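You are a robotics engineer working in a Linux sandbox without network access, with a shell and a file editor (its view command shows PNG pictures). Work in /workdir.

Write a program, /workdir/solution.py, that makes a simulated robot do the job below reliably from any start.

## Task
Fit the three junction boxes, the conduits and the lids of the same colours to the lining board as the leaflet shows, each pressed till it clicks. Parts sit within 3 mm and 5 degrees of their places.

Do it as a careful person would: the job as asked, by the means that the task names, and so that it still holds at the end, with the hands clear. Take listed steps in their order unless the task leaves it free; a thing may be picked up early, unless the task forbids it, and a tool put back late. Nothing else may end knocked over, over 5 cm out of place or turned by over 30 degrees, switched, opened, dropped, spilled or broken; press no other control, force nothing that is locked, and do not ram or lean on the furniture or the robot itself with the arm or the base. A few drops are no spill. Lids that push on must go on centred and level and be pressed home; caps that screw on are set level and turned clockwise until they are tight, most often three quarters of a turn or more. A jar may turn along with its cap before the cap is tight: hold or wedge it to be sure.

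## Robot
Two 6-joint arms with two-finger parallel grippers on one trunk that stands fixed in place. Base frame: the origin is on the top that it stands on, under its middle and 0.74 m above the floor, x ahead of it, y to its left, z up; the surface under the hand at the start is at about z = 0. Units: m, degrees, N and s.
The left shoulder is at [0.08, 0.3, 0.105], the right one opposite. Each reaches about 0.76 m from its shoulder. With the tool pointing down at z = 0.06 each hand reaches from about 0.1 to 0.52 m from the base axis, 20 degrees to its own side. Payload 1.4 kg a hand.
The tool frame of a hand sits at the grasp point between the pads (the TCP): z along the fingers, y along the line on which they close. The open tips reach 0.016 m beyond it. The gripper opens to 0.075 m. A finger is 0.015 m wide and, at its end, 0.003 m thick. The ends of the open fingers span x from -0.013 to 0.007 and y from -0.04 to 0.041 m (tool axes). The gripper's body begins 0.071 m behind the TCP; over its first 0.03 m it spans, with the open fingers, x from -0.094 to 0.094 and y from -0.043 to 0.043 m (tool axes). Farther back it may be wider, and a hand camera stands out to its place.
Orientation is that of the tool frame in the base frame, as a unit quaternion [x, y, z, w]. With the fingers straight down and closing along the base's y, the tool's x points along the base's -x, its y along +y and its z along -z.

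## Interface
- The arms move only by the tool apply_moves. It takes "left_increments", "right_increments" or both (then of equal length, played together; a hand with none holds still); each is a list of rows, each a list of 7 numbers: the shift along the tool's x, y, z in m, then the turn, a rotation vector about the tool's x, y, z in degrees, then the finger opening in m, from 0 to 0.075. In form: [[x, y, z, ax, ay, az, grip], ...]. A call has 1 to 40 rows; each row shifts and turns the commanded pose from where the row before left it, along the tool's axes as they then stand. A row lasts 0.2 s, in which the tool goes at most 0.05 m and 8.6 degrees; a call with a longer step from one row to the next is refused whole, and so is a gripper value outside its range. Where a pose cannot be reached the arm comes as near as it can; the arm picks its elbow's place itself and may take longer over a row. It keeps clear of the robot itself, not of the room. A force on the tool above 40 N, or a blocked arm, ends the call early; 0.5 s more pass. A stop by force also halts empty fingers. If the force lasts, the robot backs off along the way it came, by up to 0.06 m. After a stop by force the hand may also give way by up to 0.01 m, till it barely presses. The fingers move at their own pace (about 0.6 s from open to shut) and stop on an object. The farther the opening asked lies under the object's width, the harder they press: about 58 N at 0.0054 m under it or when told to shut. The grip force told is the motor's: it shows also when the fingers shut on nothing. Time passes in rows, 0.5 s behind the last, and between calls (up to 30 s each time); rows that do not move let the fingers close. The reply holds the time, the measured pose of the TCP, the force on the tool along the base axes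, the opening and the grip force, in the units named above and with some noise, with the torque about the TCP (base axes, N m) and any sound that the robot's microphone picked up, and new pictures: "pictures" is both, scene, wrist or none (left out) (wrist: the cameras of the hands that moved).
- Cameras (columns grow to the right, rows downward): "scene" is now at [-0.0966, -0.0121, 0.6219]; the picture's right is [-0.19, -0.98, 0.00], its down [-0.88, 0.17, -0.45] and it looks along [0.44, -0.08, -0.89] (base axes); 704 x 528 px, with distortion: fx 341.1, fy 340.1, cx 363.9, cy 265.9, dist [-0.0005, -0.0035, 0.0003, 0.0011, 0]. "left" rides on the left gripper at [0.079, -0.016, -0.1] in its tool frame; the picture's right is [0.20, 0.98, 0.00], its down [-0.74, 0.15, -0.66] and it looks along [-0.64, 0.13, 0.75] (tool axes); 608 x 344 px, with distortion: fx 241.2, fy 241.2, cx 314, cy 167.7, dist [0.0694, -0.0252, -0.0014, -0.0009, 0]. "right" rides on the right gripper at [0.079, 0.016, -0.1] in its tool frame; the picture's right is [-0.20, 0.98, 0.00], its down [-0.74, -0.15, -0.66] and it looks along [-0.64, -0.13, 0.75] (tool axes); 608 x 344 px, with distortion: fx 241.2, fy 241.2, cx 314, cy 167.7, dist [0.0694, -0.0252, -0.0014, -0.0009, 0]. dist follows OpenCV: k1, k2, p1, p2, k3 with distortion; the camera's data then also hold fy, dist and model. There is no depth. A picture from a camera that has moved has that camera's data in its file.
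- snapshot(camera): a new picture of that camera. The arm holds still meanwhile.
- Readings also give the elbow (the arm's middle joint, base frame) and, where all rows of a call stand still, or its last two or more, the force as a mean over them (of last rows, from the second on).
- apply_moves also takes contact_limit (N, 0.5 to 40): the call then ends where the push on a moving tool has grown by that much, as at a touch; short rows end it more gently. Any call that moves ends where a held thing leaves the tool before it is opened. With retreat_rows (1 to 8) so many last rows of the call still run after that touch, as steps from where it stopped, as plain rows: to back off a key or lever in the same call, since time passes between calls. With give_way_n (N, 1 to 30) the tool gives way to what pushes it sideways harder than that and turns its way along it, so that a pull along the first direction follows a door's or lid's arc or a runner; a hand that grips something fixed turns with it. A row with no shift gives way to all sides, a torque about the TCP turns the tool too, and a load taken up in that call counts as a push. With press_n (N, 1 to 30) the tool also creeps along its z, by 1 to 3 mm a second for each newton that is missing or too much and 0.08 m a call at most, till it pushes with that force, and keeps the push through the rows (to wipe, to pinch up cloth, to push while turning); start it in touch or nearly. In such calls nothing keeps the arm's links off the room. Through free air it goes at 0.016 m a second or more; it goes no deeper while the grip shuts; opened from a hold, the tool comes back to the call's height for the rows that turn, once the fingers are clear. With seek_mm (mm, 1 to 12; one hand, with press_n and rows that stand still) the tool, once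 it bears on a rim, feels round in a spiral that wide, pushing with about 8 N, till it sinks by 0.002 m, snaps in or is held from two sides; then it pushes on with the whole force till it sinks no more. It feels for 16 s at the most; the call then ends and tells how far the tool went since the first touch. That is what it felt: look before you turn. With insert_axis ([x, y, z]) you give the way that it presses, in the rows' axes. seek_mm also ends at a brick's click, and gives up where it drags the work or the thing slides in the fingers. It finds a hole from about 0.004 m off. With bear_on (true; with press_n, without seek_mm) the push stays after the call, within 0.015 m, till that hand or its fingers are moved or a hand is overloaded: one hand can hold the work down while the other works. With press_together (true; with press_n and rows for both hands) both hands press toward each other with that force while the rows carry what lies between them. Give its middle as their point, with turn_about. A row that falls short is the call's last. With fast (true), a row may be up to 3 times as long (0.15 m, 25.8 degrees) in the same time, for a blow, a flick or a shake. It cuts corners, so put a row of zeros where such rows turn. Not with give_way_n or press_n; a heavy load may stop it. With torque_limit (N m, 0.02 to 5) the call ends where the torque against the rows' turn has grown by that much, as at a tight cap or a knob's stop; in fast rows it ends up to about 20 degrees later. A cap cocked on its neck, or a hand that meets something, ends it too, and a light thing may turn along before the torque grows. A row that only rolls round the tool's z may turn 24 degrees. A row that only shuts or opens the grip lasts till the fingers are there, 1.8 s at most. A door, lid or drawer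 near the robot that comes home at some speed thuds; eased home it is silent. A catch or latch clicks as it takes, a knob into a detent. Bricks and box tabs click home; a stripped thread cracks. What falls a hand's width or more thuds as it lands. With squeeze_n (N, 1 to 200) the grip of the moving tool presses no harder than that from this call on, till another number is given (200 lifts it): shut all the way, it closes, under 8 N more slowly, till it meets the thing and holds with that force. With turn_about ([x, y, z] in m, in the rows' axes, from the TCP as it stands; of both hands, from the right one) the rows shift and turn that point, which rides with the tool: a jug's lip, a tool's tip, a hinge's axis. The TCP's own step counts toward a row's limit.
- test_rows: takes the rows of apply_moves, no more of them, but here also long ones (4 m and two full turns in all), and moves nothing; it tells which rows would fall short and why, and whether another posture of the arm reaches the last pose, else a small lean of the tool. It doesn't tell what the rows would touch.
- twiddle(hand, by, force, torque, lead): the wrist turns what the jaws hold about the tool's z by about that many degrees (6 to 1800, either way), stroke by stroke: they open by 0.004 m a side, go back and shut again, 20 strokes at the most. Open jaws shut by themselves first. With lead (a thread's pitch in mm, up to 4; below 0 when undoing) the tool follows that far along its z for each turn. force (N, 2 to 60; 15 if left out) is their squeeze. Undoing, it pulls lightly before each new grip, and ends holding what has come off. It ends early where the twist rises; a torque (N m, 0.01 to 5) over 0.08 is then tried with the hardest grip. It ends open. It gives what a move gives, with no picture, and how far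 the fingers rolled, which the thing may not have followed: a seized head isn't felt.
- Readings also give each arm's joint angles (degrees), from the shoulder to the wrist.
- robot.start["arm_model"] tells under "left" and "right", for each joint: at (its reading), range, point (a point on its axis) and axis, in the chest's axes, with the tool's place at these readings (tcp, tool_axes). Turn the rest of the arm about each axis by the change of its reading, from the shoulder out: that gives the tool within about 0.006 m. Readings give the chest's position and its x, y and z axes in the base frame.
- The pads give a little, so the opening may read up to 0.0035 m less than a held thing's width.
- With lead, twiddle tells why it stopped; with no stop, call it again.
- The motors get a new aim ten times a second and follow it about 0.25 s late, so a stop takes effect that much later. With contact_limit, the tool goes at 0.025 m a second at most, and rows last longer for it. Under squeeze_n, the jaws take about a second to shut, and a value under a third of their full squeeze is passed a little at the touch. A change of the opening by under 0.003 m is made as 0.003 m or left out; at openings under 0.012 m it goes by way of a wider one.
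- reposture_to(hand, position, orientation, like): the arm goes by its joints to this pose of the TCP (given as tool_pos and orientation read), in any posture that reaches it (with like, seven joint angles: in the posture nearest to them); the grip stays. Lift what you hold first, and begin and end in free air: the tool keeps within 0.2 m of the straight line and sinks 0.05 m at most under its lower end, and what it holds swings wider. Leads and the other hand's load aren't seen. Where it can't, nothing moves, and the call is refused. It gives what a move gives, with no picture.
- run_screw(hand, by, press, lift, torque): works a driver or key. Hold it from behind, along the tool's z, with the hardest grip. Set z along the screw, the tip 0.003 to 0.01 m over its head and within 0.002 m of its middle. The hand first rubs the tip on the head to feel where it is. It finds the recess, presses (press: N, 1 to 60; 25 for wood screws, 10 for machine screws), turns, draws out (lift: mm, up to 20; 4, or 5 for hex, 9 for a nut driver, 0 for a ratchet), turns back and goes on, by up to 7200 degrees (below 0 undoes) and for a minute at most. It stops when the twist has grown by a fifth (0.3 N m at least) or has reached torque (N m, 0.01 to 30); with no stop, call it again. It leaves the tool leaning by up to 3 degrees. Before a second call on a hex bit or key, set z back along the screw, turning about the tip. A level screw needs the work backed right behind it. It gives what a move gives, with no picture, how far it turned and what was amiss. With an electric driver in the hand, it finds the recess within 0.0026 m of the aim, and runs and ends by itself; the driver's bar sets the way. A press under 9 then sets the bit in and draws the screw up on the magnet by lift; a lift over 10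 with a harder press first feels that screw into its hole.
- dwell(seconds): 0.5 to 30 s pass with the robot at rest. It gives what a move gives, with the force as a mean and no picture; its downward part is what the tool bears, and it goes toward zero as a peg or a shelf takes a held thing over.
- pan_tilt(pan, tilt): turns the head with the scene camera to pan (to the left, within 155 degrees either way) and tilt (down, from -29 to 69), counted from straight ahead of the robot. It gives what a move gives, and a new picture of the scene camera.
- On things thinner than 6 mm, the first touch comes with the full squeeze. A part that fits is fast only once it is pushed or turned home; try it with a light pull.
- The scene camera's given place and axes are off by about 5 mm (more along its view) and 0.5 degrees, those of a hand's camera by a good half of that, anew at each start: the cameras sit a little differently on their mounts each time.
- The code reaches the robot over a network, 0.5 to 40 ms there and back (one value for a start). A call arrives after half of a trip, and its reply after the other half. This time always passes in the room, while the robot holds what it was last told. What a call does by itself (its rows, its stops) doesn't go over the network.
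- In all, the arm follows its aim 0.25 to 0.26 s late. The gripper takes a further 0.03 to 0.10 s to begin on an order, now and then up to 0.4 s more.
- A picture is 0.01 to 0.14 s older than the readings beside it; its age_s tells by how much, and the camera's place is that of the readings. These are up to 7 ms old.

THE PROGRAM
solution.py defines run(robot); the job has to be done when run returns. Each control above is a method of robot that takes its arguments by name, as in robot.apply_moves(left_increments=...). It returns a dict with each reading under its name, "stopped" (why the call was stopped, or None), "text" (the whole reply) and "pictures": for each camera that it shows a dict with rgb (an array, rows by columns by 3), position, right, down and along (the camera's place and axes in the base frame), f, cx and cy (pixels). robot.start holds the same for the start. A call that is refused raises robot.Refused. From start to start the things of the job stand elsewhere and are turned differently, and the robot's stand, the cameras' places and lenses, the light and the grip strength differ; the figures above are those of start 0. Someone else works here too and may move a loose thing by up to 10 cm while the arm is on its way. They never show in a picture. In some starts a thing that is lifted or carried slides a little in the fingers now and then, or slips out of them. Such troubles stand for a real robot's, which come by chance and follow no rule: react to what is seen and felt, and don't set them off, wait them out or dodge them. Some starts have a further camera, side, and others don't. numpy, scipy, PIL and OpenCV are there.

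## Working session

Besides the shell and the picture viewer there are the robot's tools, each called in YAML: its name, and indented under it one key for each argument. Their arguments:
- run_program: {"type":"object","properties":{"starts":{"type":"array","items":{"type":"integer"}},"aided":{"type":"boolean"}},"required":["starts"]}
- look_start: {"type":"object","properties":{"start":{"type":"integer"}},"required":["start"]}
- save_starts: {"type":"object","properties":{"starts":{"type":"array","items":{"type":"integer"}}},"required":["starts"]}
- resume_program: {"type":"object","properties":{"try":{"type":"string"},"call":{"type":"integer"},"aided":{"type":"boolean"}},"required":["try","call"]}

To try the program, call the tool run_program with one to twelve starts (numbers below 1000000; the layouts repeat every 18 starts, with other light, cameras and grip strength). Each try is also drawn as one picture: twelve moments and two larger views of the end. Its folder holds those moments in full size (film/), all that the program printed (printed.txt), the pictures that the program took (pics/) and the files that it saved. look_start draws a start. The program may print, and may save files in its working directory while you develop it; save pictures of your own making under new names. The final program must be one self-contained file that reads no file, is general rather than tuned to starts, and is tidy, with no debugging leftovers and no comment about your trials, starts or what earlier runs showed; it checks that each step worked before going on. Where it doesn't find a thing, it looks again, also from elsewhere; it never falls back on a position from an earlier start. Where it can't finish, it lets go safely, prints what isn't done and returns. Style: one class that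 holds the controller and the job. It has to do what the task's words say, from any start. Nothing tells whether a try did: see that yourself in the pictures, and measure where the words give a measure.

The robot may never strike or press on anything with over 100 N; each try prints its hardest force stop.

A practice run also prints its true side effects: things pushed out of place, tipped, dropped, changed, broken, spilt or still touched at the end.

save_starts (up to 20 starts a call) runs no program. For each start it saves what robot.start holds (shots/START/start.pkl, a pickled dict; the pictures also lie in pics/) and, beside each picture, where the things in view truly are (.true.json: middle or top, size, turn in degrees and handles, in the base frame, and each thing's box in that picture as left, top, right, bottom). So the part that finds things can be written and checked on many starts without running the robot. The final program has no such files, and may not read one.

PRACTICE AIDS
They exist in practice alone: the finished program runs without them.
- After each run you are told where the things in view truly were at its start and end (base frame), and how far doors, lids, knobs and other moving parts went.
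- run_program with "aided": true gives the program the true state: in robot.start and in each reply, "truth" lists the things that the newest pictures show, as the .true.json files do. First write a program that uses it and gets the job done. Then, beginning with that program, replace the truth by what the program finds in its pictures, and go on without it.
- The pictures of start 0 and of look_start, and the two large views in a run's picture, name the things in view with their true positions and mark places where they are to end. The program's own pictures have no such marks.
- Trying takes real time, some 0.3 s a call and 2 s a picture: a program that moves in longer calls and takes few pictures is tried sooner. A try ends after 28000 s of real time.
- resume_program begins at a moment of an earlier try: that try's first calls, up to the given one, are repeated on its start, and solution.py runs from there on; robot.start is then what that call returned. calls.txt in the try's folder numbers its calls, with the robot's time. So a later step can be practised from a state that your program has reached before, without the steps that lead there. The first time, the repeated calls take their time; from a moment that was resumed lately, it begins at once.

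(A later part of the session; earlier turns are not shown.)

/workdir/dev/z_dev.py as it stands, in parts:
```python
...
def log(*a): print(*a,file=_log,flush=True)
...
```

```bash
cd /workdir && sed -n 1130,1450p solution.py
```

```text
        seen, fingers_seen = 0, False
        for y, roll in ((0, 0), (-0.12, 35), (0.12, -35), (0, 20), (0.12, 0), (-0.12, 0)):
            self.travel(hand, self.viewpoint(hand, move(self.board.pose, np.array([0, y, 0]))[0], roll))
            picture = self.take_picture(hand)
            fingers_seen = fingers_seen or self.sight_fingers(picture)
            seen += self.sight(picture, self.board)
            if seen == 3:
                self.calibrated.add(hand)
                return
        raise Setback("the hand's camera does not find the board")

    # ------------------------------------------------------------ planning

    def seat(self, part):
        return self.board.pose @ part.seat

    @staticmethod
    def backed_off(tool, distance):
        """The tool moved as nearly upward as it can with a part between its fingers."""
        up = np.array([0, 0, 1]) - tool[..., 2:3, 1] * tool[..., :3, 1]
        return shift(*np.moveaxis(distance * up / norm(up)[..., None], -1, 0)) @ tool

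    def rate(self, hand, part, site, grasps, force=0):
        """For each grasp of a part: what it costs to hold or press the part so at this site, and which of its like turns is best."""
        tools = site @ part.alike[:, None] @ grasps
        stack = self.joints_for(hand, np.array([self.backed_off(tools, lift) for lift in (0, 0.006, 0.02, part.hover)]))
        pressing = self.pushing(hand, stack[0], grasps, force)
        spare, cost = np.minimum(slack(stack).min(0), slack(pressing) + 4), np.full(tools.shape[:2], np.inf)
        able = spare > 2
        if able.any():
            room = self.room(hand, stack[:, able], part.width + 0.005, self.standing(part))
            _, shoulder, elbow, pitch, side, _ = stack[0, able].T
            lean = 180 - shoulder - elbow - pitch
            posture = 2 * ramp(-spare[able], -12, -2) ** 2 + ((lean - 10) / 30) ** 2 + (side / 30) ** 2 + 2 * ramp(-elbow, -75, -35) ** 2
            crowding = 4 * ramp(-room[1:].min(0), -0.01, 0) ** 2 + np.interp(room.min(0), (-0.012, -0.002, 0.001), (50, 10, 0))
            strain = 4 * ramp(abs(pressing - stack[0])[able].max(1), 9, 14) ** 2 + 20 * ramp(-fold_room(hand, pressing[able]), -0.03, 0.02) ** 2
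            cost[able] = posture + crowding + strain * (force > 0)
        cost += (grasps[:, 0, 3] / 0.04) ** 2 * (part.kind == 'conduit')
        return SimpleNamespace(site=site, cost=cost.min(0), turn=part.alike[cost.argmin(0)])

    def free_sites(self, part):
        """Poses on the table between the arms where a part can be put down to be taken anew."""
        headings = np.arange(0, 360, 45) if part.kind == 'box' else np.arange(0, 180, 45) if part.kind == 'conduit' else [0]
        x, y = np.mgrid[0.1:0.5:0.02, -0.5:0.51:0.05].reshape(2, -1)
        sites = (shift(x, y, part.rest)[:, None] @ rz(headings))
        things = self.standing(part)
        points = move(shift(z=0.001) @ sites, part.model.points[::len(part.model.points) // 60])
        free = clearance(things, points, 0, table=False).min(1)
        order = np.argsort(abs(y) - 8 * free)
        chosen = []
        for index in order[free[order] > 0.012]:
            if len(chosen) < 4 and all(np.hypot(x[index] - x[other], y[index] - y[other]) > 0.08 for other in chosen):
                chosen.append(index)
        return sites[chosen].reshape(-1, 4, 4)

    def plan(self, part, favourite=None):
        """The cheapest way to carry a part to its seat, or to a site from where that goes better; grasps that failed cost more."""
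        def best_carry(source, target):
            costs = {hand: source[hand].cost + target[hand].cost for hand in SIDE}
            hand = min(SIDE, key=lambda hand: costs[hand].min())
            index = costs[hand].argmin()
            return SimpleNamespace(cost=costs[hand][index], hand=hand, grasp=part.grasps[index], turn=source[hand].turn[index],
                                   target=target[hand].site @ target[hand].turn[index], final=target is seat)

        here = {hand: self.rate(hand, part, part.pose, part.grasps) for hand in SIDE}
        seat = {hand: self.rate(hand, part, self.seat(part), part.grasps, 22) for hand in SIDE}
        if favourite:
            here[favourite].cost -= 1.5
        for failed in part.failures:
            distance, angle = apart(failed.grasp, part.grasps)
            here[failed.hand].cost += 0.7 * len(part.failures) * ramp(-angle - 1000 * distance, -50, 0)
        best = best_carry(here, seat)
        if best.cost > min(seat[hand].cost.min() for hand in SIDE) + min(here[hand].cost.min() for hand in SIDE) + 3:
            for site in self.free_sites(part):
                there = {hand: self.rate(hand, part, site, part.grasps) for hand in SIDE}
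                carry = best_carry(here, there)
                carry.cost += best_carry(there, seat).cost + 1.5
                best = min(best, carry, key=lambda carry: carry.cost)
        if best.cost > 40:
            raise Setback('no hand can take it there')
        part.plans.append(best)
        return best

    # ------------------------------------------------------------ handling

    def held_pose(self, part):
        return self.tool_pose(part.holder) @ inv(part.grasp)

    def opening_for(self, hand, part, tool):
        """An opening that leaves the fingers as far from the part as from its neighbours."""
        joints = self.joints_for(hand, np.array([self.backed_off(tool, lift) for lift in (0.006, 0.02, part.hover)]))
        room = self.room(hand, joints, part.width, self.standing(part)).min()
        return part.width + np.clip(np.nan_to_num(room), 0.005, 0.018)

    def inspect(self, hand, part, **options):
        """Look at a loose part with the hand's camera."""
        if not self.sight(self.take_picture(hand), part, **options):
            part.pose = None
            raise Setback('it is not where it was seen')

    def approach(self, part):
        """Look down on a part with the hand that suits it, and measure its pose; returns the plan for carrying it."""
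        carry, conduit = self.plan(part), part.kind == 'conduit'
        for _ in range(3):
            hand = carry.hand
            self.take_up(hand)
            self.opening[hand] = WIDEST
            self.travel(hand, self.vantage(hand, part, part.pose @ carry.turn @ carry.grasp))
            self.inspect(hand, part, guesses=part.guesses, by_end=conduit)
            carry = self.plan(part, hand)
            if carry.hand == hand:
                part.doubt = np.minimum(part.doubt, spread((0.3, 4, 2) if conduit else 4, 3))
                return carry
        raise Setback('neither hand suits it')

    def hover(self, hand, part, grip):
        """Stand exactly over a part, and see last of all that it is still there."""
        self.opening[hand] = self.opening_for(hand, part, part.pose @ grip)
        self.travel(hand, self.joints_for(hand, self.backed_off(part.pose @ grip, part.hover)))
        self.inspect(hand, part)
        for _ in range(3):
            above = self.backed_off(part.pose @ grip, part.hover)
            self.settle(hand, above)
            self.inspect(hand, part)
            if apart(above, self.backed_off(part.pose @ grip, part.hover))[0] < 0.003:
                return
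        raise Setback('it does not stay in one place')

    def pick_up(self, part, carry):
        hand = carry.hand
        self.hover(hand, part, carry.turn @ carry.grasp)
        tool, opening = part.pose @ carry.turn @ carry.grasp, self.opening[hand]
        if not self.reach(hand, tool):
            raise Setback('the fingers met something')
        self.set_fingers(hand, 0)
        if not self.holds(hand, part):
            self.set_fingers(hand, opening)
            part.pose = None
            raise Setback('the fingers missed it')
        part.holder = hand
        part.grasp = part.taken = carry.grasp @ twist(between(tool, self.tool_pose(hand)) * (1, 0, 1, 0, 1, 0))
        self.glide(hand, shift(z=0.8 * part.hover) @ self.tool_pose(hand))

    def holds(self, hand, part):
        return abs(self.reply[hand + '_finger_gap'] - part.width + 0.001) < 0.004

    def line_up(self, hand, part, pose):
        """Bring a held part exactly to a pose over the board, looking at both."""
        for _ in range(4):
            picture = self.take_picture(hand)
            if not self.holds(hand, part) or not self.sight_load(picture, part):
                raise Setback('it is not seen in the hand')
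            self.sight(picture, self.board)
            for box in self.parts[:3]:
                if box.fitted and apart(box.pose, pose)[0] < 0.17:
                    self.sight(picture, box)
            miss = between(pose, self.held_pose(part))
            if norm(miss[:2]) < 0.0012 and abs(miss[2]) < 0.004 and np.degrees(norm(miss[3:])) < 1:
                return
            self.settle(hand, pose @ part.grasp)

    def feel_in(self, part, seat, reach):
        """Circle a part under a light push at the height where it may get caught, so that it drops in."""
        time, phase = np.linspace(0, 1, 22), np.arange(22) * 2 * np.pi / 7
        swell = np.minimum(np.minimum(1, 0.3 + 2 * time), 4 * (1 - time))
        x, y = reach * swell * np.array(part.sway)[:, None] * (np.cos(phase), np.sin(phase))
        self.bear_down(part, seat @ shift(x, y, part.catch - 0.002) @ rz(2 * swell * np.sin(0.7 * phase)), 3, 1.2 * swell)

    def over_seat(self, part):
        return self.held_pose(part)[2, 3] - self.seat(part)[2, 3]

    def press(self, hand, part, seat):
        """Push a part down harder and harder, rocking it at last, till it has clicked and stays so."""
        still = np.array([seat] * 6)
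        rocking = seat @ twist(np.outer(0.05 * np.sin(np.linspace(0, 2 * np.pi, 13)), np.r_[0, 0, 0, part.grasp[:3, 1]]))
        self.bear_down(part, shift(z=np.linspace(part.catch - 0.003, 0, 6)) @ seat, 4, 0.5)
        for force, poses in (*product((8, 12, 16, 20, 25), [still]), *product((25, 30, 35), [rocking])):
            self.bear_down(part, poses, force, np.linspace(1, 0, len(poses)))
            if self.clicked:
                self.ease(hand)
            if self.clicked or self.over_seat(part) > min(0.005, 0.6 * part.catch):
                break
        return self.clicked

    def ease(self, hand):
        """Take the push off without pulling: the aim comes back to where the arm is."""
        for _ in range(3):
            self.follow(hand, [self.joints(hand)] * 2)

    def let_go(self, hand, part):
        widening = self.opening_for(hand, part, self.tool_pose(hand)) - part.width
        part.pose, part.holder = self.held_pose(part), None
        self.set_fingers(hand, self.reply[hand + '_finger_gap'] + 0.001 + widening)
        self.glide(hand, self.backed_off(self.tool_pose(hand), part.hover))

    def set_down(self, hand, part, site):
        """Put a part on the table; one that hangs askew in the fingers is let go a little higher."""
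        self.travel(hand, self.joints_for(hand, shift(z=0.04) @ site @ part.grasp))
        self.settle(hand, shift(z=0.03) @ site @ part.grasp)
        square = self.holds(hand, part) and self.sight_load(self.take_picture(hand), part)
        self.glide(hand, shift(z=-0.004 if square else part.hover / 2) @ site @ part.grasp, step=0.004)
        self.ease(hand)
        self.let_go(hand, part)
        part.pose, part.doubt = site, ON_TABLE
        self.inspect(hand, part)

    def mind_overhang(self, hand, part):
        """A conduit that got caught has swivelled in the fingers: it sticks out farther than was thought at the end that rose."""
        slope = self.held_pose(part)[2, 0]
        if self.sight_load(self.take_picture(hand), part):
            back = shift(-0.003 * np.clip((self.held_pose(part)[2, 0] - slope) / 0.05, -1, 1))
            part.grasp, part.taken = back @ part.grasp, back @ part.taken

    def insert(self, hand, part, seat):
        x, y, z = self.board.pose[:3, :3] @ part.gate
        self.travel(hand, self.joints_for(hand, shift(x, y, z + 0.012) @ seat @ part.grasp))
        for reach in (1, 1.4, 1.8):
            self.line_up(hand, part, shift(x, y, z) @ seat)
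            if len(part.failures) < 2 and self.room(hand, self.joints_for(hand, seat @ part.grasp), part.width, self.standing()) < 0.0005:
                raise Setback('it sits badly in the hand')
            self.clicked = False
            self.glide(hand, *shift((x, 0), (y, 0), part.catch + np.array([0.006, -0.001])) @ seat @ part.grasp, step=0.004)
            self.feel_in(part, seat, reach)
            if self.press(hand, part, seat):
                self.let_go(hand, part)
                return
            self.glide(hand, shift(x, y, z + 0.004) @ seat @ part.grasp)
            if part.kind == 'conduit':
                self.mind_overhang(hand, part)
        raise Setback('it does not go in')

    def check(self, hand, part, seat):
        """See that a part which has been let go sits in its place."""
        for again in (False, True):
            part.pose, part.doubt = seat, spread((2, 2, 2), (2, 2, 2))
            if again:
                self.travel(hand, self.vantage(hand, part, seat @ part.grasp))
            picture = self.take_picture(hand)
            self.sight(picture, self.board)
            if self.sight(picture, part, part.guesses):
                distance, angle = apart(seat, part.pose)
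                if self.clicked and distance < 0.003 and angle < 5:
                    part.pose, part.doubt, part.fitted = seat, spread(0.5, 0.5), True
                    return
        raise Setback('it does not sit in its place')

    def fit(self, part):
        """Carry a part to its seat, by way of the table if it has to be taken anew, and press it home."""
        for _ in range(4):
            carry = self.approach(part)
            self.pick_up(part, carry)
            if carry.final:
                self.insert(carry.hand, part, carry.target)
                self.check(carry.hand, part, carry.target)
                return
            self.set_down(carry.hand, part, carry.target)
        raise Setback('no grasp takes it to its seat')

    # ------------------------------------------------------------ the whole job

    def free_hands(self):
        """Draw the hands up, and put down on the table whatever they hold."""
        for hand in set(SIDE) - self.parked:
            part = self.load(hand)
            if part is not None and self.reply[hand + '_finger_gap'] < 0.0015:
                part.pose = part.holder = None
            if self.load(hand) is None:
                self.set_fingers(hand, max(self.opening[hand], self.reply[hand + '_finger_gap'] + 0.005))
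            above = self.backed_off(self.tool_pose(hand), 0.04)
            if above[2, 3] < 0.16 and slack(self.joints_for(hand, above)) > -3:
                self.glide(hand, above)
            if self.load(hand) is not None:
                options = [self.rate(hand, part, site, part.grasp[None]) for site in (*self.free_sites(part), part.pose)]
                best = min(options, key=lambda option: option.cost[0] + 5 * (option is options[-1]))
                self.set_down(hand, part, best.site @ best.turn[0])

    @staticmethod
    def note(part, setback):
        print(f'{part.name}: {setback}')

    def persist(self, part):
        """Fit a part; after each setback, clear the hands and survey the table anew."""
        for attempt in range(8):
            try:
                if attempt:
                    self.free_hands()
                if attempt or self.board.pose is None:
                    self.survey()
                if part.pose is None:
                    self.search(part)
                self.fit(part)
                return True
            except Setback as setback:
                self.note(part, setback)
                part.failures += part.plans[-1:]
        return False

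    def stand_down(self):
        """End with empty hands, folded away; a part that can be carried nowhere is lowered where it is."""
        for _ in range(2):
            try:
                self.free_hands()
                self.park()
                return
            except Setback:
                for part in filter(None, map(self.load, SIDE)):
                    below = shift(z=part.rest - self.held_pose(part)[2, 3]) @ self.tool_pose(part.holder)
                    self.glide(part.holder, below, contact_limit=8)
                    self.let_go(part.holder, part)

    def work(self):
        for part in self.parts:
            if not self.persist(part):
                break
        self.stand_down()
        left = [part.name for part in self.parts if not part.fitted]
        print('Not done: ' + ', '.join(left) if left else 'All parts are fitted.')


def run(robot):
    Fitter(robot).work()
```

```bash
cd /workdir && head -3 src/e_survey.py | cat -A | cut -c1-80; tail -2 src/d_head.py | cat -A | cut -c1-80; sed -i '1i\\' src/e_survey.py && ./mkfinal && grep -n -B2 "finding things" solution.py; cp -r src /tmp/src_035; cp solution.py /tmp/solution_035.py
```

```text
    # ------------------------------------------------------------ finding thing
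$
    def survey(self):$
            part.taken = part.taken @ twist(between(part.taken, part.grasp) * (1
        return True$
795-        return True
796-
797:    # ------------------------------------------------------------ finding things
```

run_program:
  starts: [200,201,202,203,204,205,206,207,208,209,210,211]

```text
start 200: the program ran to its end; ended at 649 s after 316 calls; force stops 0; side effects: none; picture: runs/035_start200/film.png
truly, at the start (base frame, m): junction box middle [0.245, -0.337, 0.027], turned -177.0 degrees; box lid middle [0.304, -0.449, 0.014], turned -119.0 degrees; junction box middle [0.387, -0.268, 0.027], turned -167.0 degrees; box lid middle [0.146, -0.188, 0.014], turned -180.0 degrees; junction box middle [0.299, -0.256, 0.027], turned -87.0 degrees; box lid middle [0.55, -0.429, 0.014], turned 36.0 degrees; long conduit middle [0.365, 0.466, 0.01], turned -20.0 degrees; medium conduit middle [0.36, 0.344, 0.022], turned 0.0 degrees; short conduit middle [0.461, 0.264, 0.01], turned 168.0 degrees; leaflet middle [0.582, -0.079, 0.133], turned -97.0 degrees; insulating tape middle [0.71, 0.5, 0.01], turned -90.0 degrees
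truly, at the end (base frame, m): junction box middle [0.255, 0.13, 0.056], turned -90.0 degrees; box lid middle [0.255, 0.13, 0.09], turned 0.0 degrees; junction box middle [0.255, -0.13, 0.056], turned -90.0 degrees; box lid middle [0.255, -0.13, 0.09], turned 180.0 degrees; junction box middle [0.395, -0.13, 0.056], turned -90.0 degrees; box lid middle [0.395, -0.13, 0.09], turned 88.0 degrees; long conduit middle [0.395, 0.034, 0.064], turned -90.0 degrees; medium conduit middle [0.255, 0.0, 0.064], turned -90.0 degrees; short conduit middle [0.325, -0.13, 0.064], turned 90.0 degrees
All parts are fitted.

start 201: the program ran to its end; ended at 851 s after 384 calls; force stops 0; side effects: none; picture: runs/035_start201/film.png
truly, at the start (base frame, m): junction box middle [0.515, -0.262, 0.027], turned -37.0 degrees; box lid middle [0.459, -0.507, 0.014], turned 155.0 degrees; junction box middle [0.362, -0.378, 0.027], turned 21.0 degrees; box lid middle [0.311, -0.495, 0.014], turned -63.0 degrees; junction box middle [0.242, -0.308, 0.027], turned 49.0 degrees; box lid middle [0.193, -0.48, 0.014], turned 73.0 degrees; long conduit middle [0.351, 0.499, 0.01], turned -4.0 degrees; medium conduit middle [0.36, 0.344, 0.022], turned 0.0 degrees; short conduit middle [0.302, 0.218, 0.012], turned -86.0 degrees; leaflet middle [0.569, 0.088, 0.133], turned -75.0 degrees; insulating tape middle [0.71, 0.5, 0.01], turned -90.0 degrees
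truly, at the end (base frame, m): junction box middle [0.255, 0.13, 0.056], turned -90.0 degrees; box lid middle [0.255, 0.13, 0.09], turned -90.0 degrees; junction box middle [0.255, -0.13, 0.056], turned -90.0 degrees; box lid middle [0.255, -0.13, 0.09], turned 0.0 degrees; junction box middle [0.395, -0.13, 0.056], turned -90.0 degrees; box lid middle [0.395, -0.13, 0.09], turned 180.0 degrees; long conduit middle [0.395, 0.034, 0.064], turned -90.0 degrees; medium conduit middle [0.255, 0.0, 0.064], turned -90.0 degrees; short conduit middle [0.325, -0.13, 0.064], turned 90.0 degrees
All parts are fitted.

start 202: the program ran to its end; ended at 842 s after 400 calls; force stops 0; side effects: none; picture: runs/035_start202/film.png
truly, at the start (base frame, m): junction box middle [0.126, -0.618, 0.027], turned -34.0 degrees; box lid middle [0.274, -0.551, 0.014], turned -173.0 degrees; junction box middle [0.394, -0.513, 0.027], turned 66.0 degrees; box lid middle [0.136, -0.499, 0.014], turned 63.0 degrees; junction box middle [0.514, -0.696, 0.027], turned -65.0 degrees; box lid middle [0.585, -0.59, 0.014], turned -117.0 degrees; long conduit middle [0.288, 0.267, 0.01], turned 22.0 degrees; medium conduit middle [0.237, 0.064, 0.016], turned 31.0 degrees; short conduit middle [0.476, -0.134, 0.01], turned -176.0 degrees; insulating tape middle [0.71, 0.3, 0.01], turned -90.0 degrees
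truly, at the end (base frame, m): junction box middle [0.255, -0.07, 0.056], turned -90.0 degrees; box lid middle [0.255, -0.07, 0.09], turned -90.0 degrees; junction box middle [0.255, -0.33, 0.056], turned -90.0 degrees; box lid middle [0.255, -0.33, 0.09], turned 180.0 degrees; junction box middle [0.395, -0.33, 0.056], turned -90.0 degrees; box lid middle [0.395, -0.33, 0.09], turned -89.0 degrees; long conduit middle [0.395, -0.166, 0.064], turned -90.0 degrees; medium conduit middle [0.255, -0.2, 0.064], turned 90.0 degrees; short conduit middle [0.325, -0.33, 0.064], turned 90.0 degrees
All parts are fitted.

start 203: the program ran to its end; ended at 775 s after 355 calls; force stops 0; side effects: none; picture: runs/035_start203/film.png
truly, at the start (base frame, m): junction box middle [0.182, -0.092, 0.027], turned 83.0 degrees; box lid middle [0.294, -0.302, 0.014], turned -19.0 degrees; junction box middle [0.465, -0.136, 0.027], turned 15.0 degrees; box lid middle [0.181, -0.177, 0.014], turned -118.0 degrees; junction box middle [0.428, -0.259, 0.027], turned 133.0 degrees; box lid middle [0.342, -0.113, 0.014], turned 42.0 degrees; long conduit middle [0.375, 0.717, 0.01], turned 35.0 degrees; medium conduit middle [0.256, 0.506, 0.017], turned -170.0 degrees; short conduit middle [0.325, 0.442, 0.01], turned 80.0 degrees; leaflet middle [0.614, 0.198, 0.133], turned -78.0 degrees
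truly, at the end (base frame, m): junction box middle [0.255, 0.33, 0.056], turned -90.0 degrees; box lid middle [0.255, 0.33, 0.09], turned 90.0 degrees; junction box middle [0.255, 0.07, 0.056], turned -89.0 degrees; box lid middle [0.255, 0.07, 0.09], turned -91.0 degrees; junction box middle [0.395, 0.07, 0.056], turned -90.0 degrees; box lid middle [0.395, 0.07, 0.09], turned 90.0 degrees; long conduit middle [0.395, 0.234, 0.064], turned -90.0 degrees; medium conduit middle [0.255, 0.2, 0.064], turned 90.0 degrees; short conduit middle [0.325, 0.07, 0.064], turned 90.0 degrees
All parts are fitted.

start 204: the program ran to its end; ended at 706 s after 345 calls; force stops 0; side effects: none; picture: runs/035_start204/film.png
truly, at the start (base frame, m): junction box middle [0.314, -0.243, 0.027], turned 86.0 degrees; box lid middle [0.35, -0.07, 0.014], turned 44.0 degrees; junction box middle [0.551, -0.225, 0.027], turned -167.0 degrees; box lid middle [0.144, -0.161, 0.014], turned -46.0 degrees; junction box middle [0.16, -0.051, 0.027], turned 176.0 degrees; box lid middle [0.12, 0.104, 0.014], turned 170.0 degrees; long conduit middle [0.357, 0.7, 0.01], turned -6.0 degrees; medium conduit middle [0.36, 0.544, 0.022], turned 0.0 degrees; short conduit middle [0.472, 0.242, 0.01], turned 3.0 degrees; leaflet middle [0.639, 0.246, 0.133], turned -90.0 degrees
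truly, at the end (base frame, m): junction box middle [0.255, 0.33, 0.056], turned -90.0 degrees; box lid middle [0.255, 0.33, 0.09], turned -179.0 degrees; junction box middle [0.255, 0.07, 0.056], turned -90.0 degrees; box lid middle [0.255, 0.07, 0.09], turned 0.0 degrees; junction box middle [0.395, 0.07, 0.056], turned -90.0 degrees; box lid middle [0.395, 0.07, 0.09], turned 180.0 degrees; long conduit middle [0.395, 0.234, 0.064], turned -90.0 degrees; medium conduit middle [0.255, 0.2, 0.064], turned -90.0 degrees; short conduit middle [0.325, 0.07, 0.064], turned 90.0 degrees
All parts are fitted.

start 205: the program ran to its end; ended at 756 s after 362 calls; force stops 0; side effects: none; picture: runs/035_start205/film.png
truly, at the start (base frame, m): junction box middle [0.116, -0.04, 0.027], turned 66.0 degrees; box lid middle [0.501, -0.182, 0.014], turned -16.0 degrees; junction box middle [0.474, -0.072, 0.027], turned 171.0 degrees; box lid middle [0.3, -0.196, 0.014], turned -107.0 degrees; junction box middle [0.339, -0.106, 0.027], turned -17.0 degrees; box lid middle [0.399, -0.226, 0.014], turned 75.0 degrees; long conduit middle [0.36, 0.606, 0.022], turned 0.0 degrees; medium conduit middle [0.445, 0.444, 0.01], turned 8.0 degrees; short conduit middle [0.433, 0.666, 0.01], turned 94.0 degrees; leaflet middle [0.611, 0.188, 0.133], turned -89.0 degrees
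truly, at the end (base frame, m): junction box middle [0.255, 0.33, 0.056], turned -90.0 degrees; box lid middle [0.255, 0.33, 0.09], turned 90.0 degrees; junction box middle [0.255, 0.07, 0.056], turned -90.0 degrees; box lid middle [0.255, 0.07, 0.09], turned -90.0 degrees; junction box middle [0.395, 0.07, 0.056], turned -90.0 degrees; box lid middle [0.395, 0.07, 0.09], turned 90.0 degrees; long conduit middle [0.395, 0.234, 0.064], turned -90.0 degrees; medium conduit middle [0.255, 0.2, 0.064], turned -90.0 degrees; short conduit middle [0.325, 0.07, 0.064], turned 90.0 degrees
All parts are fitted.

start 206: the program ran to its end; ended at 832 s after 391 calls; force stops 0; side effects: none; picture: runs/035_start206/film.png
truly, at the start (base frame, m): junction box middle [0.331, -0.179, 0.027], turned 121.0 degrees; box lid middle [0.526, -0.366, 0.014], turned 19.0 degrees; junction box middle [0.289, -0.35, 0.027], turned -147.0 degrees; box lid middle [0.452, -0.184, 0.014], turned 102.0 degrees; junction box middle [0.118, -0.12, 0.027], turned -140.0 degrees; box lid middle [0.39, -0.329, 0.014], turned -39.0 degrees; long conduit middle [0.36, 0.506, 0.022], turned 0.0 degrees; medium conduit middle [0.36, 0.444, 0.022], turned 0.0 degrees; short conduit middle [0.36, 0.384, 0.022], turned -90.0 degrees; leaflet middle [0.567, 0.132, 0.133], turned -88.0 degrees; insulating tape middle [0.71, 0.6, 0.01], turned -90.0 degrees
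truly, at the end (base frame, m): junction box middle [0.255, 0.23, 0.056], turned -90.0 degrees; box lid middle [0.255, 0.23, 0.09], turned -180.0 degrees; junction box middle [0.255, -0.03, 0.056], turned -90.0 degrees; box lid middle [0.255, -0.03, 0.09], turned -179.0 degrees; junction box middle [0.395, -0.03, 0.056], turned -90.0 degrees; box lid middle [0.395, -0.03, 0.09], turned 0.0 degrees; long conduit middle [0.395, 0.134, 0.064], turned -90.0 degrees; medium conduit middle [0.255, 0.1, 0.064], turned -90.0 degrees; short conduit middle [0.325, -0.03, 0.064], turned -89.0 degrees
All parts are fitted.

start 207: the program ran to its end; ended at 921 s after 402 calls; force stops 0; side effects: none; picture: runs/035_start207/film.png
truly, at the start (base frame, m): junction box middle [0.325, -0.225, 0.027], turned 159.0 degrees; box lid middle [0.426, -0.39, 0.014], turned -41.0 degrees; junction box middle [0.531, -0.231, 0.027], turned -9.0 degrees; box lid middle [0.268, -0.33, 0.014], turned 59.0 degrees; junction box middle [0.175, -0.241, 0.027], turned -172.0 degrees; long conduit middle [0.301, 0.535, 0.01], turned -175.0 degrees; medium conduit middle [0.479, 0.289, 0.01], turned 178.0 degrees; short conduit middle [0.239, 0.331, 0.01], turned -104.0 degrees; leaflet middle [0.559, 0.047, 0.133], turned -91.0 degrees; insulating tape middle [0.71, 0.55, 0.01], turned -90.0 degrees
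truly, at the end (base frame, m): junction box middle [0.255, 0.18, 0.056], turned -90.0 degrees; box lid middle [0.255, 0.18, 0.09], turned 0.0 degrees; junction box middle [0.255, -0.08, 0.056], turned -90.0 degrees; box lid middle [0.255, -0.08, 0.09], turned 90.0 degrees; junction box middle [0.395, -0.08, 0.056], turned -90.0 degrees; box lid middle [0.395, -0.08, 0.09], turned 180.0 degrees; long conduit middle [0.395, 0.084, 0.064], turned 90.0 degrees; medium conduit middle [0.255, 0.05, 0.064], turned 90.0 degrees; short conduit middle [0.325, -0.08, 0.064], turned 90.0 degrees
blue box: the arm was stopped
blue box: it is not where it was seen
All parts are fitted.

start 208: the program ran to its end; ended at 752 s after 352 calls; force stops 0; side effects: none; picture: runs/035_start208/film.png
truly, at the start (base frame, m): junction box middle [0.304, -0.144, 0.027], turned 35.0 degrees; box lid middle [0.301, -0.384, 0.014], turned 32.0 degrees; junction box middle [0.449, -0.364, 0.027], turned -102.0 degrees; box lid middle [0.181, -0.258, 0.014], turned -33.0 degrees; junction box middle [0.125, -0.094, 0.027], turned -7.0 degrees; box lid middle [0.451, -0.252, 0.014], turned 4.0 degrees; long conduit middle [0.367, 0.55, 0.01], turned 154.0 degrees; medium conduit middle [0.31, 0.444, 0.022], turned 0.0 degrees; short conduit middle [0.222, 0.335, 0.01], turned 62.0 degrees; leaflet middle [0.542, 0.19, 0.133], turned -84.0 degrees; insulating tape middle [0.66, 0.6, 0.01], turned -90.0 degrees
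truly, at the end (base frame, m): junction box middle [0.205, 0.23, 0.056], turned -90.0 degrees; box lid middle [0.205, 0.23, 0.09], turned -180.0 degrees; junction box middle [0.205, -0.03, 0.056], turned -90.0 degrees; box lid middle [0.205, -0.03, 0.09], turned 180.0 degrees; junction box middle [0.345, -0.03, 0.056], turned -90.0 degrees; box lid middle [0.345, -0.03, 0.09], turned 0.0 degrees; long conduit middle [0.345, 0.134, 0.064], turned 90.0 degrees; medium conduit middle [0.205, 0.1, 0.064], turned -90.0 degrees; short conduit middle [0.275, -0.03, 0.064], turned 90.0 degrees
All parts are fitted.

start 209: the program ran to its end; ended at 723 s after 362 calls; force stops 0; side effects: none; picture: runs/035_start209/film.png
truly, at the start (base frame, m): junction box middle [0.321, -0.402, 0.027], turned 31.0 degrees; box lid middle [0.344, -0.593, 0.014], turned -6.0 degrees; junction box middle [0.554, -0.305, 0.027], turned -50.0 degrees; box lid middle [0.233, -0.566, 0.014], turned 120.0 degrees; junction box middle [0.561, -0.407, 0.027], turned -66.0 degrees; box lid middle [0.154, -0.368, 0.014], turned 159.0 degrees; long conduit middle [0.36, 0.306, 0.022], turned 0.0 degrees; medium conduit middle [0.377, 0.393, 0.01], turned 151.0 degrees; short conduit middle [0.258, 0.203, 0.01], turned 104.0 degrees; leaflet middle [0.566, 0.015, 0.133], turned -92.0 degrees; insulating tape middle [0.71, 0.4, 0.01], turned -90.0 degrees
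truly, at the end (base frame, m): junction box middle [0.255, 0.03, 0.056], turned -90.0 degrees; box lid middle [0.255, 0.03, 0.09], turned 90.0 degrees; junction box middle [0.255, -0.23, 0.056], turned -90.0 degrees; box lid middle [0.255, -0.23, 0.09], turned 180.0 degrees; junction box middle [0.395, -0.23, 0.056], turned -90.0 degrees; box lid middle [0.395, -0.23, 0.09], turned 0.0 degrees; long conduit middle [0.395, -0.066, 0.064], turned -90.0 degrees; medium conduit middle [0.255, -0.1, 0.064], turned 90.0 degrees; short conduit middle [0.325, -0.23, 0.064], turned 90.0 degrees
All parts are fitted.

start 210: the program ran to its end; ended at 513 s after 226 calls; force stops 0; side effects: none; picture: runs/035_start210/film.png
truly, at the start (base frame, m): junction box middle [0.065, -0.126, 0.027], turned -156.0 degrees; box lid middle [0.209, -0.259, 0.014], turned -17.0 degrees; junction box middle [0.416, -0.226, 0.027], turned 111.0 degrees; box lid middle [0.446, -0.342, 0.014], turned 1.0 degrees; junction box middle [0.323, -0.194, 0.027], turned 171.0 degrees; box lid middle [0.535, -0.216, 0.014], turned -135.0 degrees; long conduit middle [0.311, 0.58, 0.01], turned 11.0 degrees; medium conduit middle [0.357, 0.341, 0.01], turned 0.0 degrees; short conduit middle [0.36, 0.384, 0.022], turned -90.0 degrees; leaflet middle [0.566, 0.061, 0.133], turned -88.0 degrees
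truly, at the end (base frame, m): junction box middle [-0.012, -0.161, 0.027], turned -156.0 degrees; box lid middle [0.209, -0.259, 0.014], turned -17.0 degrees; junction box middle [0.416, -0.226, 0.027], turned 111.0 degrees; box lid middle [0.446, -0.342, 0.014], turned 1.0 degrees; junction box middle [0.323, -0.194, 0.027], turned 171.0 degrees; box lid middle [0.535, -0.216, 0.014], turned -135.0 degrees; long conduit middle [0.311, 0.58, 0.01], turned 11.0 degrees; medium conduit middle [0.357, 0.341, 0.01], turned 0.0 degrees; short conduit middle [0.36, 0.384, 0.022], turned -90.0 degrees
orange box: it is not where it was seen
orange box: the fingers met something
orange box: it is not where it was seen
orange box: the fingers met something
orange box: the fingers met something
orange box: the fingers met something
orange box: the fingers met something
orange box: it is not where it was seen
Not done: orange box, blue box, green box, short conduit, medium conduit, long conduit, orange lid, blue lid, green lid

start 211: the program ran to its end; ended at 743 s after 350 calls; force stops 0; side effects: none; picture: runs/035_start211/film.png
truly, at the start (base frame, m): junction box middle [0.084, -0.105, 0.027], turned -104.0 degrees; box lid middle [0.445, -0.261, 0.014], turned 119.0 degrees; junction box middle [0.526, -0.447, 0.027], turned -168.0 degrees; box lid middle [0.332, -0.317, 0.014], turned 149.0 degrees; junction box middle [0.229, -0.233, 0.027], turned -74.0 degrees; box lid middle [0.204, -0.37, 0.014], turned 36.0 degrees; long conduit middle [0.3, 0.51, 0.01], turned -4.0 degrees; medium conduit middle [0.36, 0.394, 0.022], turned 0.0 degrees; short conduit middle [0.473, 0.349, 0.01], turned -92.0 degrees; leaflet middle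 [0.603, 0.088, 0.133], turned -90.0 degrees; insulating tape middle [0.71, 0.55, 0.01], turned -90.0 degrees
truly, at the end (base frame, m): junction box middle [0.255, 0.18, 0.056], turned -91.0 degrees; box lid middle [0.255, 0.18, 0.09], turned 180.0 degrees; junction box middle [0.255, -0.08, 0.056], turned -90.0 degrees; box lid middle [0.255, -0.08, 0.09], turned 180.0 degrees; junction box middle [0.395, -0.08, 0.056], turned -90.0 degrees; box lid middle [0.395, -0.08, 0.09], turned 0.0 degrees; long conduit middle [0.395, 0.084, 0.064], turned -90.0 degrees; medium conduit middle [0.255, 0.05, 0.064], turned -90.0 degrees; short conduit middle [0.325, -0.08, 0.064], turned -90.0 degrees
All parts are fitted.
```

View /workdir/runs/035_start210/film.png

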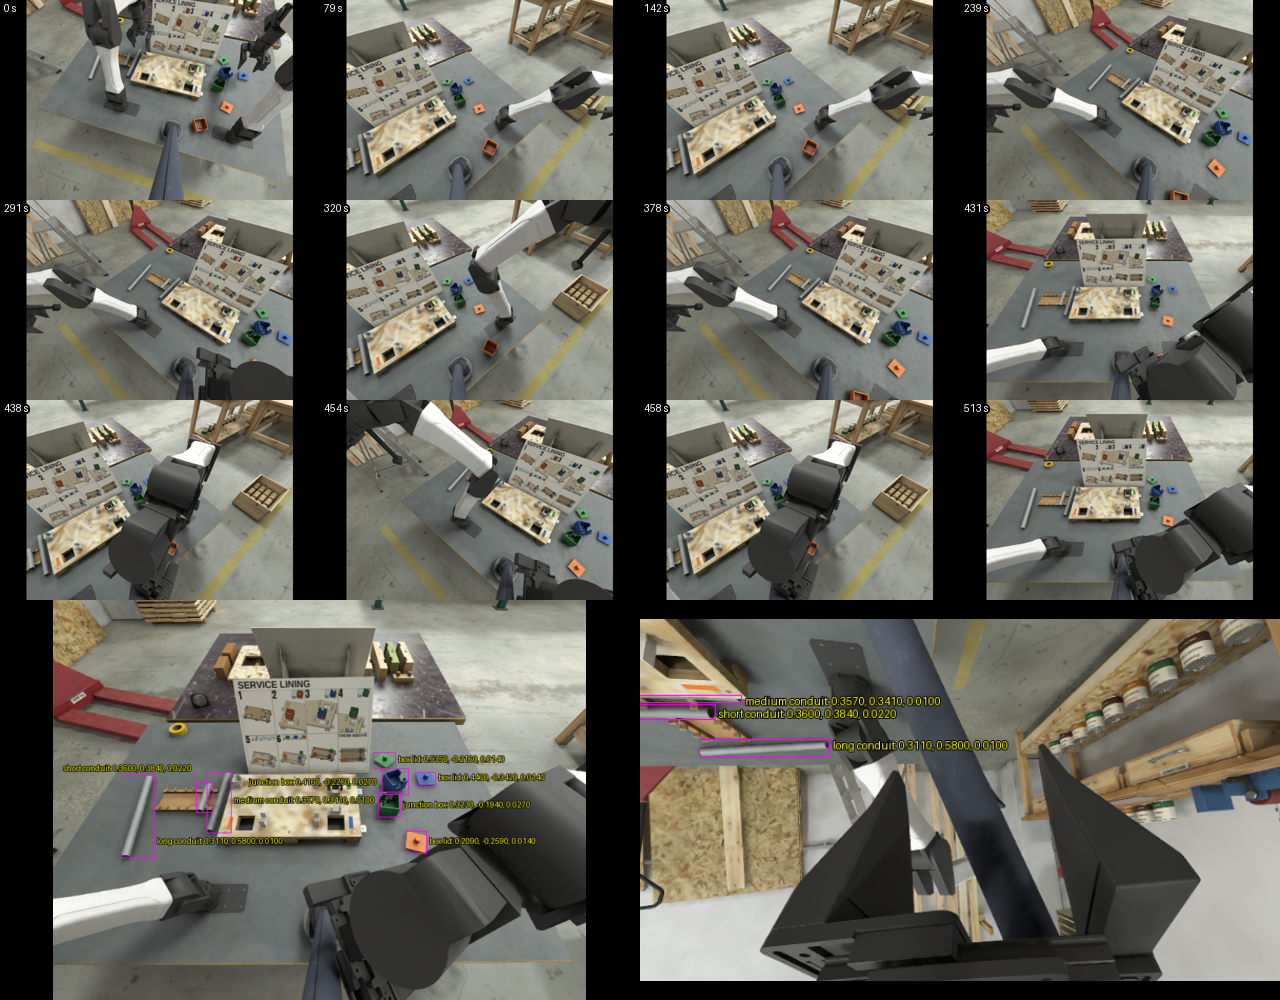

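```bash
cd /workdir/runs/035_start210 && ls . film pics | head -60; sed -n 1,120p calls.txt | cut -c1-200
```

```text
.:
calls.txt
film
film.png
pics
printed.txt
solution.py

film:
00_0s.png
01_79s.png
02_142s.png
03_239s.png
04_291s.png
05_320s.png
06_378s.png
07_431s.png
08_438s.png
09_454s.png
10_458s.png
11_513s.png

pics:
000_left.json
000_left.png
000_right.json
000_right.png
000_scene.json
000_scene.png
009_scene.json
009_scene.png
011_scene.json
011_scene.png
012_scene.json
012_scene.png
014_scene.json
014_scene.png
015_scene.json
015_scene.png
017_scene.json
017_scene.png
021_left.json
021_left.png
023_left.json
023_left.png
026_left.json
026_left.png
028_left.json
028_left.png
031_left.json
031_left.png
039_scene.json
039_scene.png
041_scene.json
041_scene.png
042_scene.json
042_scene.png
044_scene.json
044_scene.png
045_scene.json
1 2.2 s apply_moves
2 7.0 s apply_moves
3 9.3 s apply_moves
4 11.2 s apply_moves
5 16.0 s apply_moves
6 18.3 s apply_moves
7 19.6 s pan_tilt
8 20.7 s dwell
9 20.7 s snapshot
10 22.7 s pan_tilt
11 23.7 s dwell
12 23.8 s snapshot
13 25.3 s pan_tilt
14 26.3 s dwell
15 26.4 s snapshot
16 42.5 s apply_moves
17 44.1 s apply_moves
18 44.1 s snapshot
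19 46.6 s apply_moves
20 46.7 s snapshot
21 49.1 s apply_moves
22 49.1 s snapshot
23 53.0 s apply_moves
24 53.0 s snapshot
25 54.5 s apply_moves
26 54.6 s snapshot
27 56.0 s apply_moves
28 57.3 s apply_moves
29 64.8 s apply_moves
30 71.7 s apply_moves
31 74.1 s apply_moves
32 75.5 s pan_tilt
33 76.6 s dwell
34 76.6 s snapshot
35 78.6 s pan_tilt
36 79.6 s dwell
37 79.7 s snapshot
38 81.2 s pan_tilt
39 82.2 s dwell
40 82.2 s snapshot
41 99.8 s apply_moves
42 101.6 s apply_moves
43 101.6 s snapshot
44 104.2 s apply_moves
45 104.2 s snapshot
46 106.8 s apply_moves
47 106.8 s snapshot
48 113.0 s apply_moves
49 113.0 s snapshot
50 116.2 s apply_moves
51 116.3 s snapshot
52 119.5 s apply_moves
53 119.5 s snapshot
54 121.1 s apply_moves
55 122.5 s apply_moves
56 124.0 s apply_moves
57 127.4 s apply_moves
58 134.9 s apply_moves
59 137.3 s apply_moves
60 138.7 s pan_tilt
61 139.8 s dwell
62 139.8 s snapshot
63 141.8 s pan_tilt
64 142.8 s dwell
65 142.9 s snapshot
66 144.4 s pan_tilt
67 145.4 s dwell
68 145.5 s snapshot
69 163.3 s apply_moves
70 164.4 s apply_moves
71 165.2 s apply_moves
72 165.3 s snapshot
73 166.5 s apply_moves
74 167.2 s apply_moves
75 174.8 s apply_moves
76 177.1 s apply_moves
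77 178.6 s pan_tilt
78 179.7 s dwell
79 179.7 s snapshot
80 181.7 s pan_tilt
81 182.7 s dwell
82 182.7 s snapshot
83 184.2 s pan_tilt
84 185.3 s dwell
85 185.3 s snapshot
86 203.8 s apply_moves
87 208.3 s apply_moves
88 208.3 s snapshot
89 211.6 s apply_moves
90 211.6 s snapshot
91 214.8 s apply_moves
92 217.8 s apply_moves
93 217.8 s snapshot
94 219.4 s apply_moves
95 220.7 s apply_moves
96 222.3 s apply_moves
97 226.7 s apply_moves
98 234.1 s apply_moves
99 236.4 s apply_moves
100 237.9 s pan_tilt
101 238.9 s dwell
102 239.0 s snapshot
103 240.9 s pan_tilt
104 242.0 s dwell
105 242.0 s snapshot
106 243.5 s pan_tilt
107 244.6 s dwell
108 244.6 s snapshot
109 263.0 s apply_moves
110 264.1 s apply_moves
111 268.4 s apply_moves
112 268.5 s snapshot
113 271.9 s apply_moves
114 271.9 s snapshot
115 275.1 s apply_moves
116 278.1 s apply_moves
117 278.1 s snapshot
118 279.5 s apply_moves
119 280.9 s apply_moves
120 282.4 s apply_moves
```

```bash
cd /workdir && cat mk dev/z_dev.py dev/r3.py dev/r9.py; cat runs/035_start210/printed.txt; sed -n 120,230p runs/035_start210/calls.txt | tr '\n' ';' | cut -c1-2500
```

```text
#!/bin/bash
cd /workdir; cat src/[a-y]_*.py dev/z_dev.py dev/$1.py > solution.py; python3 -m py_compile solution.py

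# ---- dev logging
import pickle,time
np.set_printoptions(precision=2,suppress=True,linewidth=200)
_log=open('log.txt','w');T0=time.time()
def log(*a): print(*a,file=_log,flush=True)
def xyz(T): return np.r_[T[:3,3]*1000,Rotation.from_matrix(T[:3,:3]).as_euler('xyz',degrees=True)].round(1)
class Spy:
    def __init__(s,r): s.r=r;s.start=r.start;s.n=0;s.shot=None;s.F=[];s.np=0
    def __getattr__(s,k):
        def f(**kw):
            s.n+=1;r=getattr(s.r,k)(**kw)
            if k=='snapshot': s.shot=r['pictures'][kw['camera']];s.truth=r.get('truth');s.np+=1
            else:
                ex={a:b for a,b in r.items() if a not in s.start and a!='truth' and 'joints allow' not in a and 'mean' not in a and 'stop' not in a}
                if kw.get('left_increments') or kw.get('right_increments'): s.last=[r[h+'_force'] for h in SIDE if h+'_increments' in kw][0];s.F.append(s.last)
                if ex or r['stopped']: log('   #%d'%s.n,k,{a:b for a,b in kw.items() if 'incr' not in a and a!='pictures'},'STOP' if r['stopped'] else '',r['stopped'] or '',ex)
            return r
        return f
class Dev(Fitter):
    shots=[]
    def take_picture(s,camera):
        p=super().take_picture(camera);p.id=len(s.shots)
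        s.shots.append(dict(shot={k:v for k,v in s.robot.shot.items() if k!='rgb'},jpg=cv2.imencode('.png',s.robot.shot['rgb'])[1],camera=camera,call=s.robot.n,truth=s.robot.truth,state=s.state(),notes=[]))
        return p
    def state(s):
        import copy
        return copy.deepcopy(dict(things={t.name:{k:v for k,v in vars(t).items() if k in('pose','doubt','holder','grasp','taken','fitted','failures')} for t in [s.board,s.rack,s.leaflet]+s.parts},
            me={k:getattr(s,k) for k in('error','doubt','last_place','mount','fingers','calibrated','parked','opening','aim')},reply={k:v for k,v in s.reply.items() if k not in('pictures','truth')}))
    def sight(s,p,t,*a,**k):
        before=t.pose;c=p.pose;LAST.clear();r=super().sight(p,t,*a,**k)
        f=max(LAST,key=lambda f:f.fit) if LAST else None
        log('  pic%d #%d sight'%(p.id,s.robot.n),t.name,r,'fit',' '.join('%.2f'%x.fit for x in LAST),f and f.count,'moved',xyz(inv(before)@t.pose),'cam',xyz(inv(c)@p.pose))
        s.shots[p.id]['notes'].append((t.name,f and f.pose,r));return r
    def sight_load(s,p,t):
        g=t.taken;LAST.clear();r=super().sight_load(p,t)
        f=min(LAST,key=lambda f:sum(apart(f.pose,s.fingers[p.camera]@inv(t.grasp)))) if r else max(LAST,key=lambda f:f.fit)
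        log('  pic%d load'%p.id,r,'fit %.2f'%f.fit,len(LAST),'in tool',xyz(inv(t.grasp)@g));s.shots[p.id]['notes'].append((t.name,f.pose,r));return r
    def sight_fingers(s,p):
        LAST.clear();r=super().sight_fingers(p);f=max(LAST,key=lambda f:f.fit);log('  pic%d fingers fit %.2f'%(p.id,f.fit),f.count,xyz(s.mount[p.camera]@s.fingers[p.camera]));s.shots[p.id]['notes'].append(('fingers',f.pose,r));return r
    def settle(s,h,T,*a,**k):
        n=s.robot.n;super().settle(h,T,*a,**k);log('  settle',s.robot.n-n,'err',xyz(shift(*(s.tool_pose(h)-T)[:3,3]))[:3],'%.2f'%apart(s.tool_pose(h),T)[1])
    def glide(s,h,*a,**k):
        T=a[-1];r=super().glide(h,*a,**k);log('  #%d glide'%s.robot.n,r,'err',xyz(shift(*(s.tool_pose(h)-T)[:3,3]))[:3],'%.2f'%apart(s.tool_pose(h),T)[1],'F',s.reply[h+'_force']);return r
    def off(s,p,T=None):
        T=s.held_pose(p) if T is None else T
        return xyz(inv(s.seat(p))@T@inv(min(p.alike,key=lambda A:apart(s.seat(p)@A,T)[1])))
    def bear_down(s,p,poses,force,shake):
        r=super().bear_down(p,poses,force,shake)
        log('  #%d bear'%s.robot.n,force,r,'CLICK'*s.clicked,s.off(p),'F',s.reply[p.holder+'_force']);return r
    def reach(s,h,T):
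        r=super().reach(h,T);log('  #%d reach'%s.robot.n,r,'err',xyz(shift(*(s.tool_pose(h)-T)[:3,3]))[:3],'F',s.reply[h+'_force']);return r
    def note(s,p,e): log('SETBACK #%d'%s.robot.n,p.name,e);print('SETBACK #%d'%s.robot.n,p.name,e)
    def vantage(s,h,p,T):
        q=super().vantage(h,p,T);log('  vantage',(q-s.joints_for(h,T)).round(0));return q
    def set_fingers(s,h,o):
        super().set_fingers(h,o);log('  #%d fingers'%s.robot.n,round(o,4),s.reply[h+'_finger_gap'],s.reply[h+'_grip_force'])
    def plan(s,p,*a):
        t=time.time();c=super().plan(p,*a);q=s.joints_for(c.hand,p.pose@c.turn@c.grasp)
        log(' plan',p.name,c.hand,'final' if c.final else 'stage %s'%xyz(c.target),'cost %.1f'%c.cost,'q',q.round(0),'->',s.joints_for(c.hand,c.target@c.grasp).round(0),'%.1fs'%(time.time()-t));return c
    def check(s,h,p,T):
        super().check(h,p,T);log(' CHECK',p.name,'t',s.reply['t'],'real %.0f'%(time.time()-T0))
    def save(s): pickle.dump(s.shots,open('shots.pkl','wb'))
LAST=[];_track=track
def track(*a,**k):
    r=_track(*a,**k);LAST.append(r);return r
def restore(F,path,pic):
    st=pickle.load(open('/workdir/runs/'+path+'/shots.pkl','rb'))[pic]['state']
    for t in [F.board,F.rack,F.leaflet]+F.parts: vars(t).update(st['things'][t.name])
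    vars(F).update(st['me'])
def resumed(robot,run,pic):
    st=pickle.load(open('/workdir/shots/13/start.pkl','rb'))
    S=Spy(robot);S.start=st;F=Dev(S);restore(F,run,pic);F.reply=dict(F.reply,**{k:v for k,v in pickle.load(open('/workdir/runs/'+run+'/shots.pkl','rb'))[pic]['state']['reply'].items()});return F
def run(robot):
    F=Dev(Spy(robot))
    try: F.work()
    finally: F.save()
def run(robot):
    F=resumed(robot,'032_start43',22);F.reply=robot.start;h='right';p=F.parts[1]
    F.aim[h]=F.reading(h);F.last_place[h]=F.reading(h)@F.mount[h]
    def look(tag):
        F.take_picture(h);print(tag,F.reply['right_force'],F.reply['right_finger_gap'],xyz(F.tool_pose(h)),[(t['centre'],t.get('size'),t.get('turn')) for t in F.robot.truth if t['name']=='junction box']);F.take_picture('scene')
    try:
        site=shift(0.16,-0.1,0.012)@rz(-45)
        look('before')
        F.glide(h, shift(z=-0.004) @ site @ p.grasp, step=0.004);look('down')
        tool = F.tool_pose(h);p.pose, p.holder = F.held_pose(p), None
        F.set_fingers(h, 0.074);look('open')
        F.glide(h, F.backed_off(F.tool_pose(h), p.hover));look('up')
    finally: F.save()
orange box: it is not where it was seen
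orange box: the fingers met something
orange box: it is not where it was seen
orange box: the fingers met something
orange box: the fingers met something
orange box: the fingers met something
orange box: the fingers met something
orange box: it is not where it was seen
Not done: orange box, blue box, green box, short conduit, medium conduit, long conduit, orange lid, blue lid, green lid
120 282.4 s apply_moves;121 286.7 s apply_moves;122 287.4 s apply_moves;123 288.2 s apply_moves;124 288.9 s apply_moves;125 290.4 s pan_tilt;126 291.4 s dwell;127 291.5 s snapshot;128 293.4 s pan_tilt;129 294.5 s dwell;130 294.5 s snapshot;131 296.1 s pan_tilt;132 297.1 s dwell;133 297.1 s snapshot;134 307.9 s apply_moves;135 315.9 s apply_moves;136 317.3 s pan_tilt;137 318.4 s dwell;138 318.4 s snapshot;139 320.4 s pan_tilt;140 321.4 s dwell;141 321.5 s snapshot;142 323.0 s pan_tilt;143 324.1 s dwell;144 324.1 s snapshot;145 333.1 s apply_moves;146 341.5 s apply_moves;147 346.4 s apply_moves;148 346.4 s snapshot;149 350.8 s apply_moves;150 350.9 s snapshot;151 354.2 s apply_moves;152 357.1 s apply_moves;153 357.2 s snapshot;154 359.2 s apply_moves;155 360.0 s apply_moves;156 360.7 s apply_moves;157 362.1 s apply_moves;158 363.4 s apply_moves;159 367.4 s apply_moves;160 374.5 s apply_moves;161 376.9 s apply_moves;162 378.3 s pan_tilt;163 379.4 s dwell;164 379.4 s snapshot;165 381.4 s pan_tilt;166 382.4 s dwell;167 382.4 s snapshot;168 384.0 s pan_tilt;169 385.0 s dwell;170 385.1 s snapshot;171 404.7 s apply_moves;172 405.9 s apply_moves;173 409.3 s apply_moves;174 409.3 s snapshot;175 412.8 s apply_moves;176 412.8 s snapshot;177 416.0 s apply_moves;178 419.0 s apply_moves;179 419.0 s snapshot;180 421.0 s apply_moves;181 421.8 s apply_moves;182 422.5 s apply_moves;183 423.9 s apply_moves;184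 425.4 s apply_moves;185 430.6 s apply_moves;186 431.5 s apply_moves;187 432.3 s apply_moves;188 433.0 s apply_moves;189 434.5 s pan_tilt;190 435.6 s dwell;191 435.6 s snapshot;192 437.5 s pan_tilt;193 438.6 s dwell;194 438.6 s snapshot;195 440.1 s pan_tilt;196 441.2 s dwell;197 441.2 s snapshot;198 452.1 s apply_moves;199 452.8 s apply_moves;200 454.3 s pan_tilt;201 455.3 s dwell;202 455.4 s snapshot;203 457.3 s pan_tilt;204 458.4 s dwell;205 458.4 s snapshot;206 459.9 s pan_tilt;207 461.0 s dwell;208 461.0 s snapshot;209 465.3 s apply_moves;210 466.0 s apply_moves;211 474.4 s apply_moves;212 483.7 s apply_moves;213 483.8 s snapshot;214 488.9 s apply_moves;215 497.5 s apply_moves;216 500.6 s apply_moves;217 502.9 s apply_moves;218 503.7 s apply_moves;219 504.7 s apply_moves;220 507.6 s apply_moves;221 507.7 s snapshot;222 508.9 s apply_moves;223 510.9 s apply_moves;224 511.7 s apply_moves;225 512.4 s apply_moves;226 513.2 s apply_moves;
```

```bash
cd /workdir && python3 - <<'E'
import re
s=open('dev/z_dev.py').read()
s=s.replace("""                if ex or r['stopped']: log(""","""                if 'out of reach' in r['text'] or 'itself' in r['text']: log('   #%d TEXT'%s.n,[l[:260] for l in r['text'].split('\\n') if 'reach' in l or 'itself' in l])
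                if ex or r['stopped']: log(""")
open('dev/z_dev.py','w').write(s)
E
./mk r3
```

```text
(no output)
```

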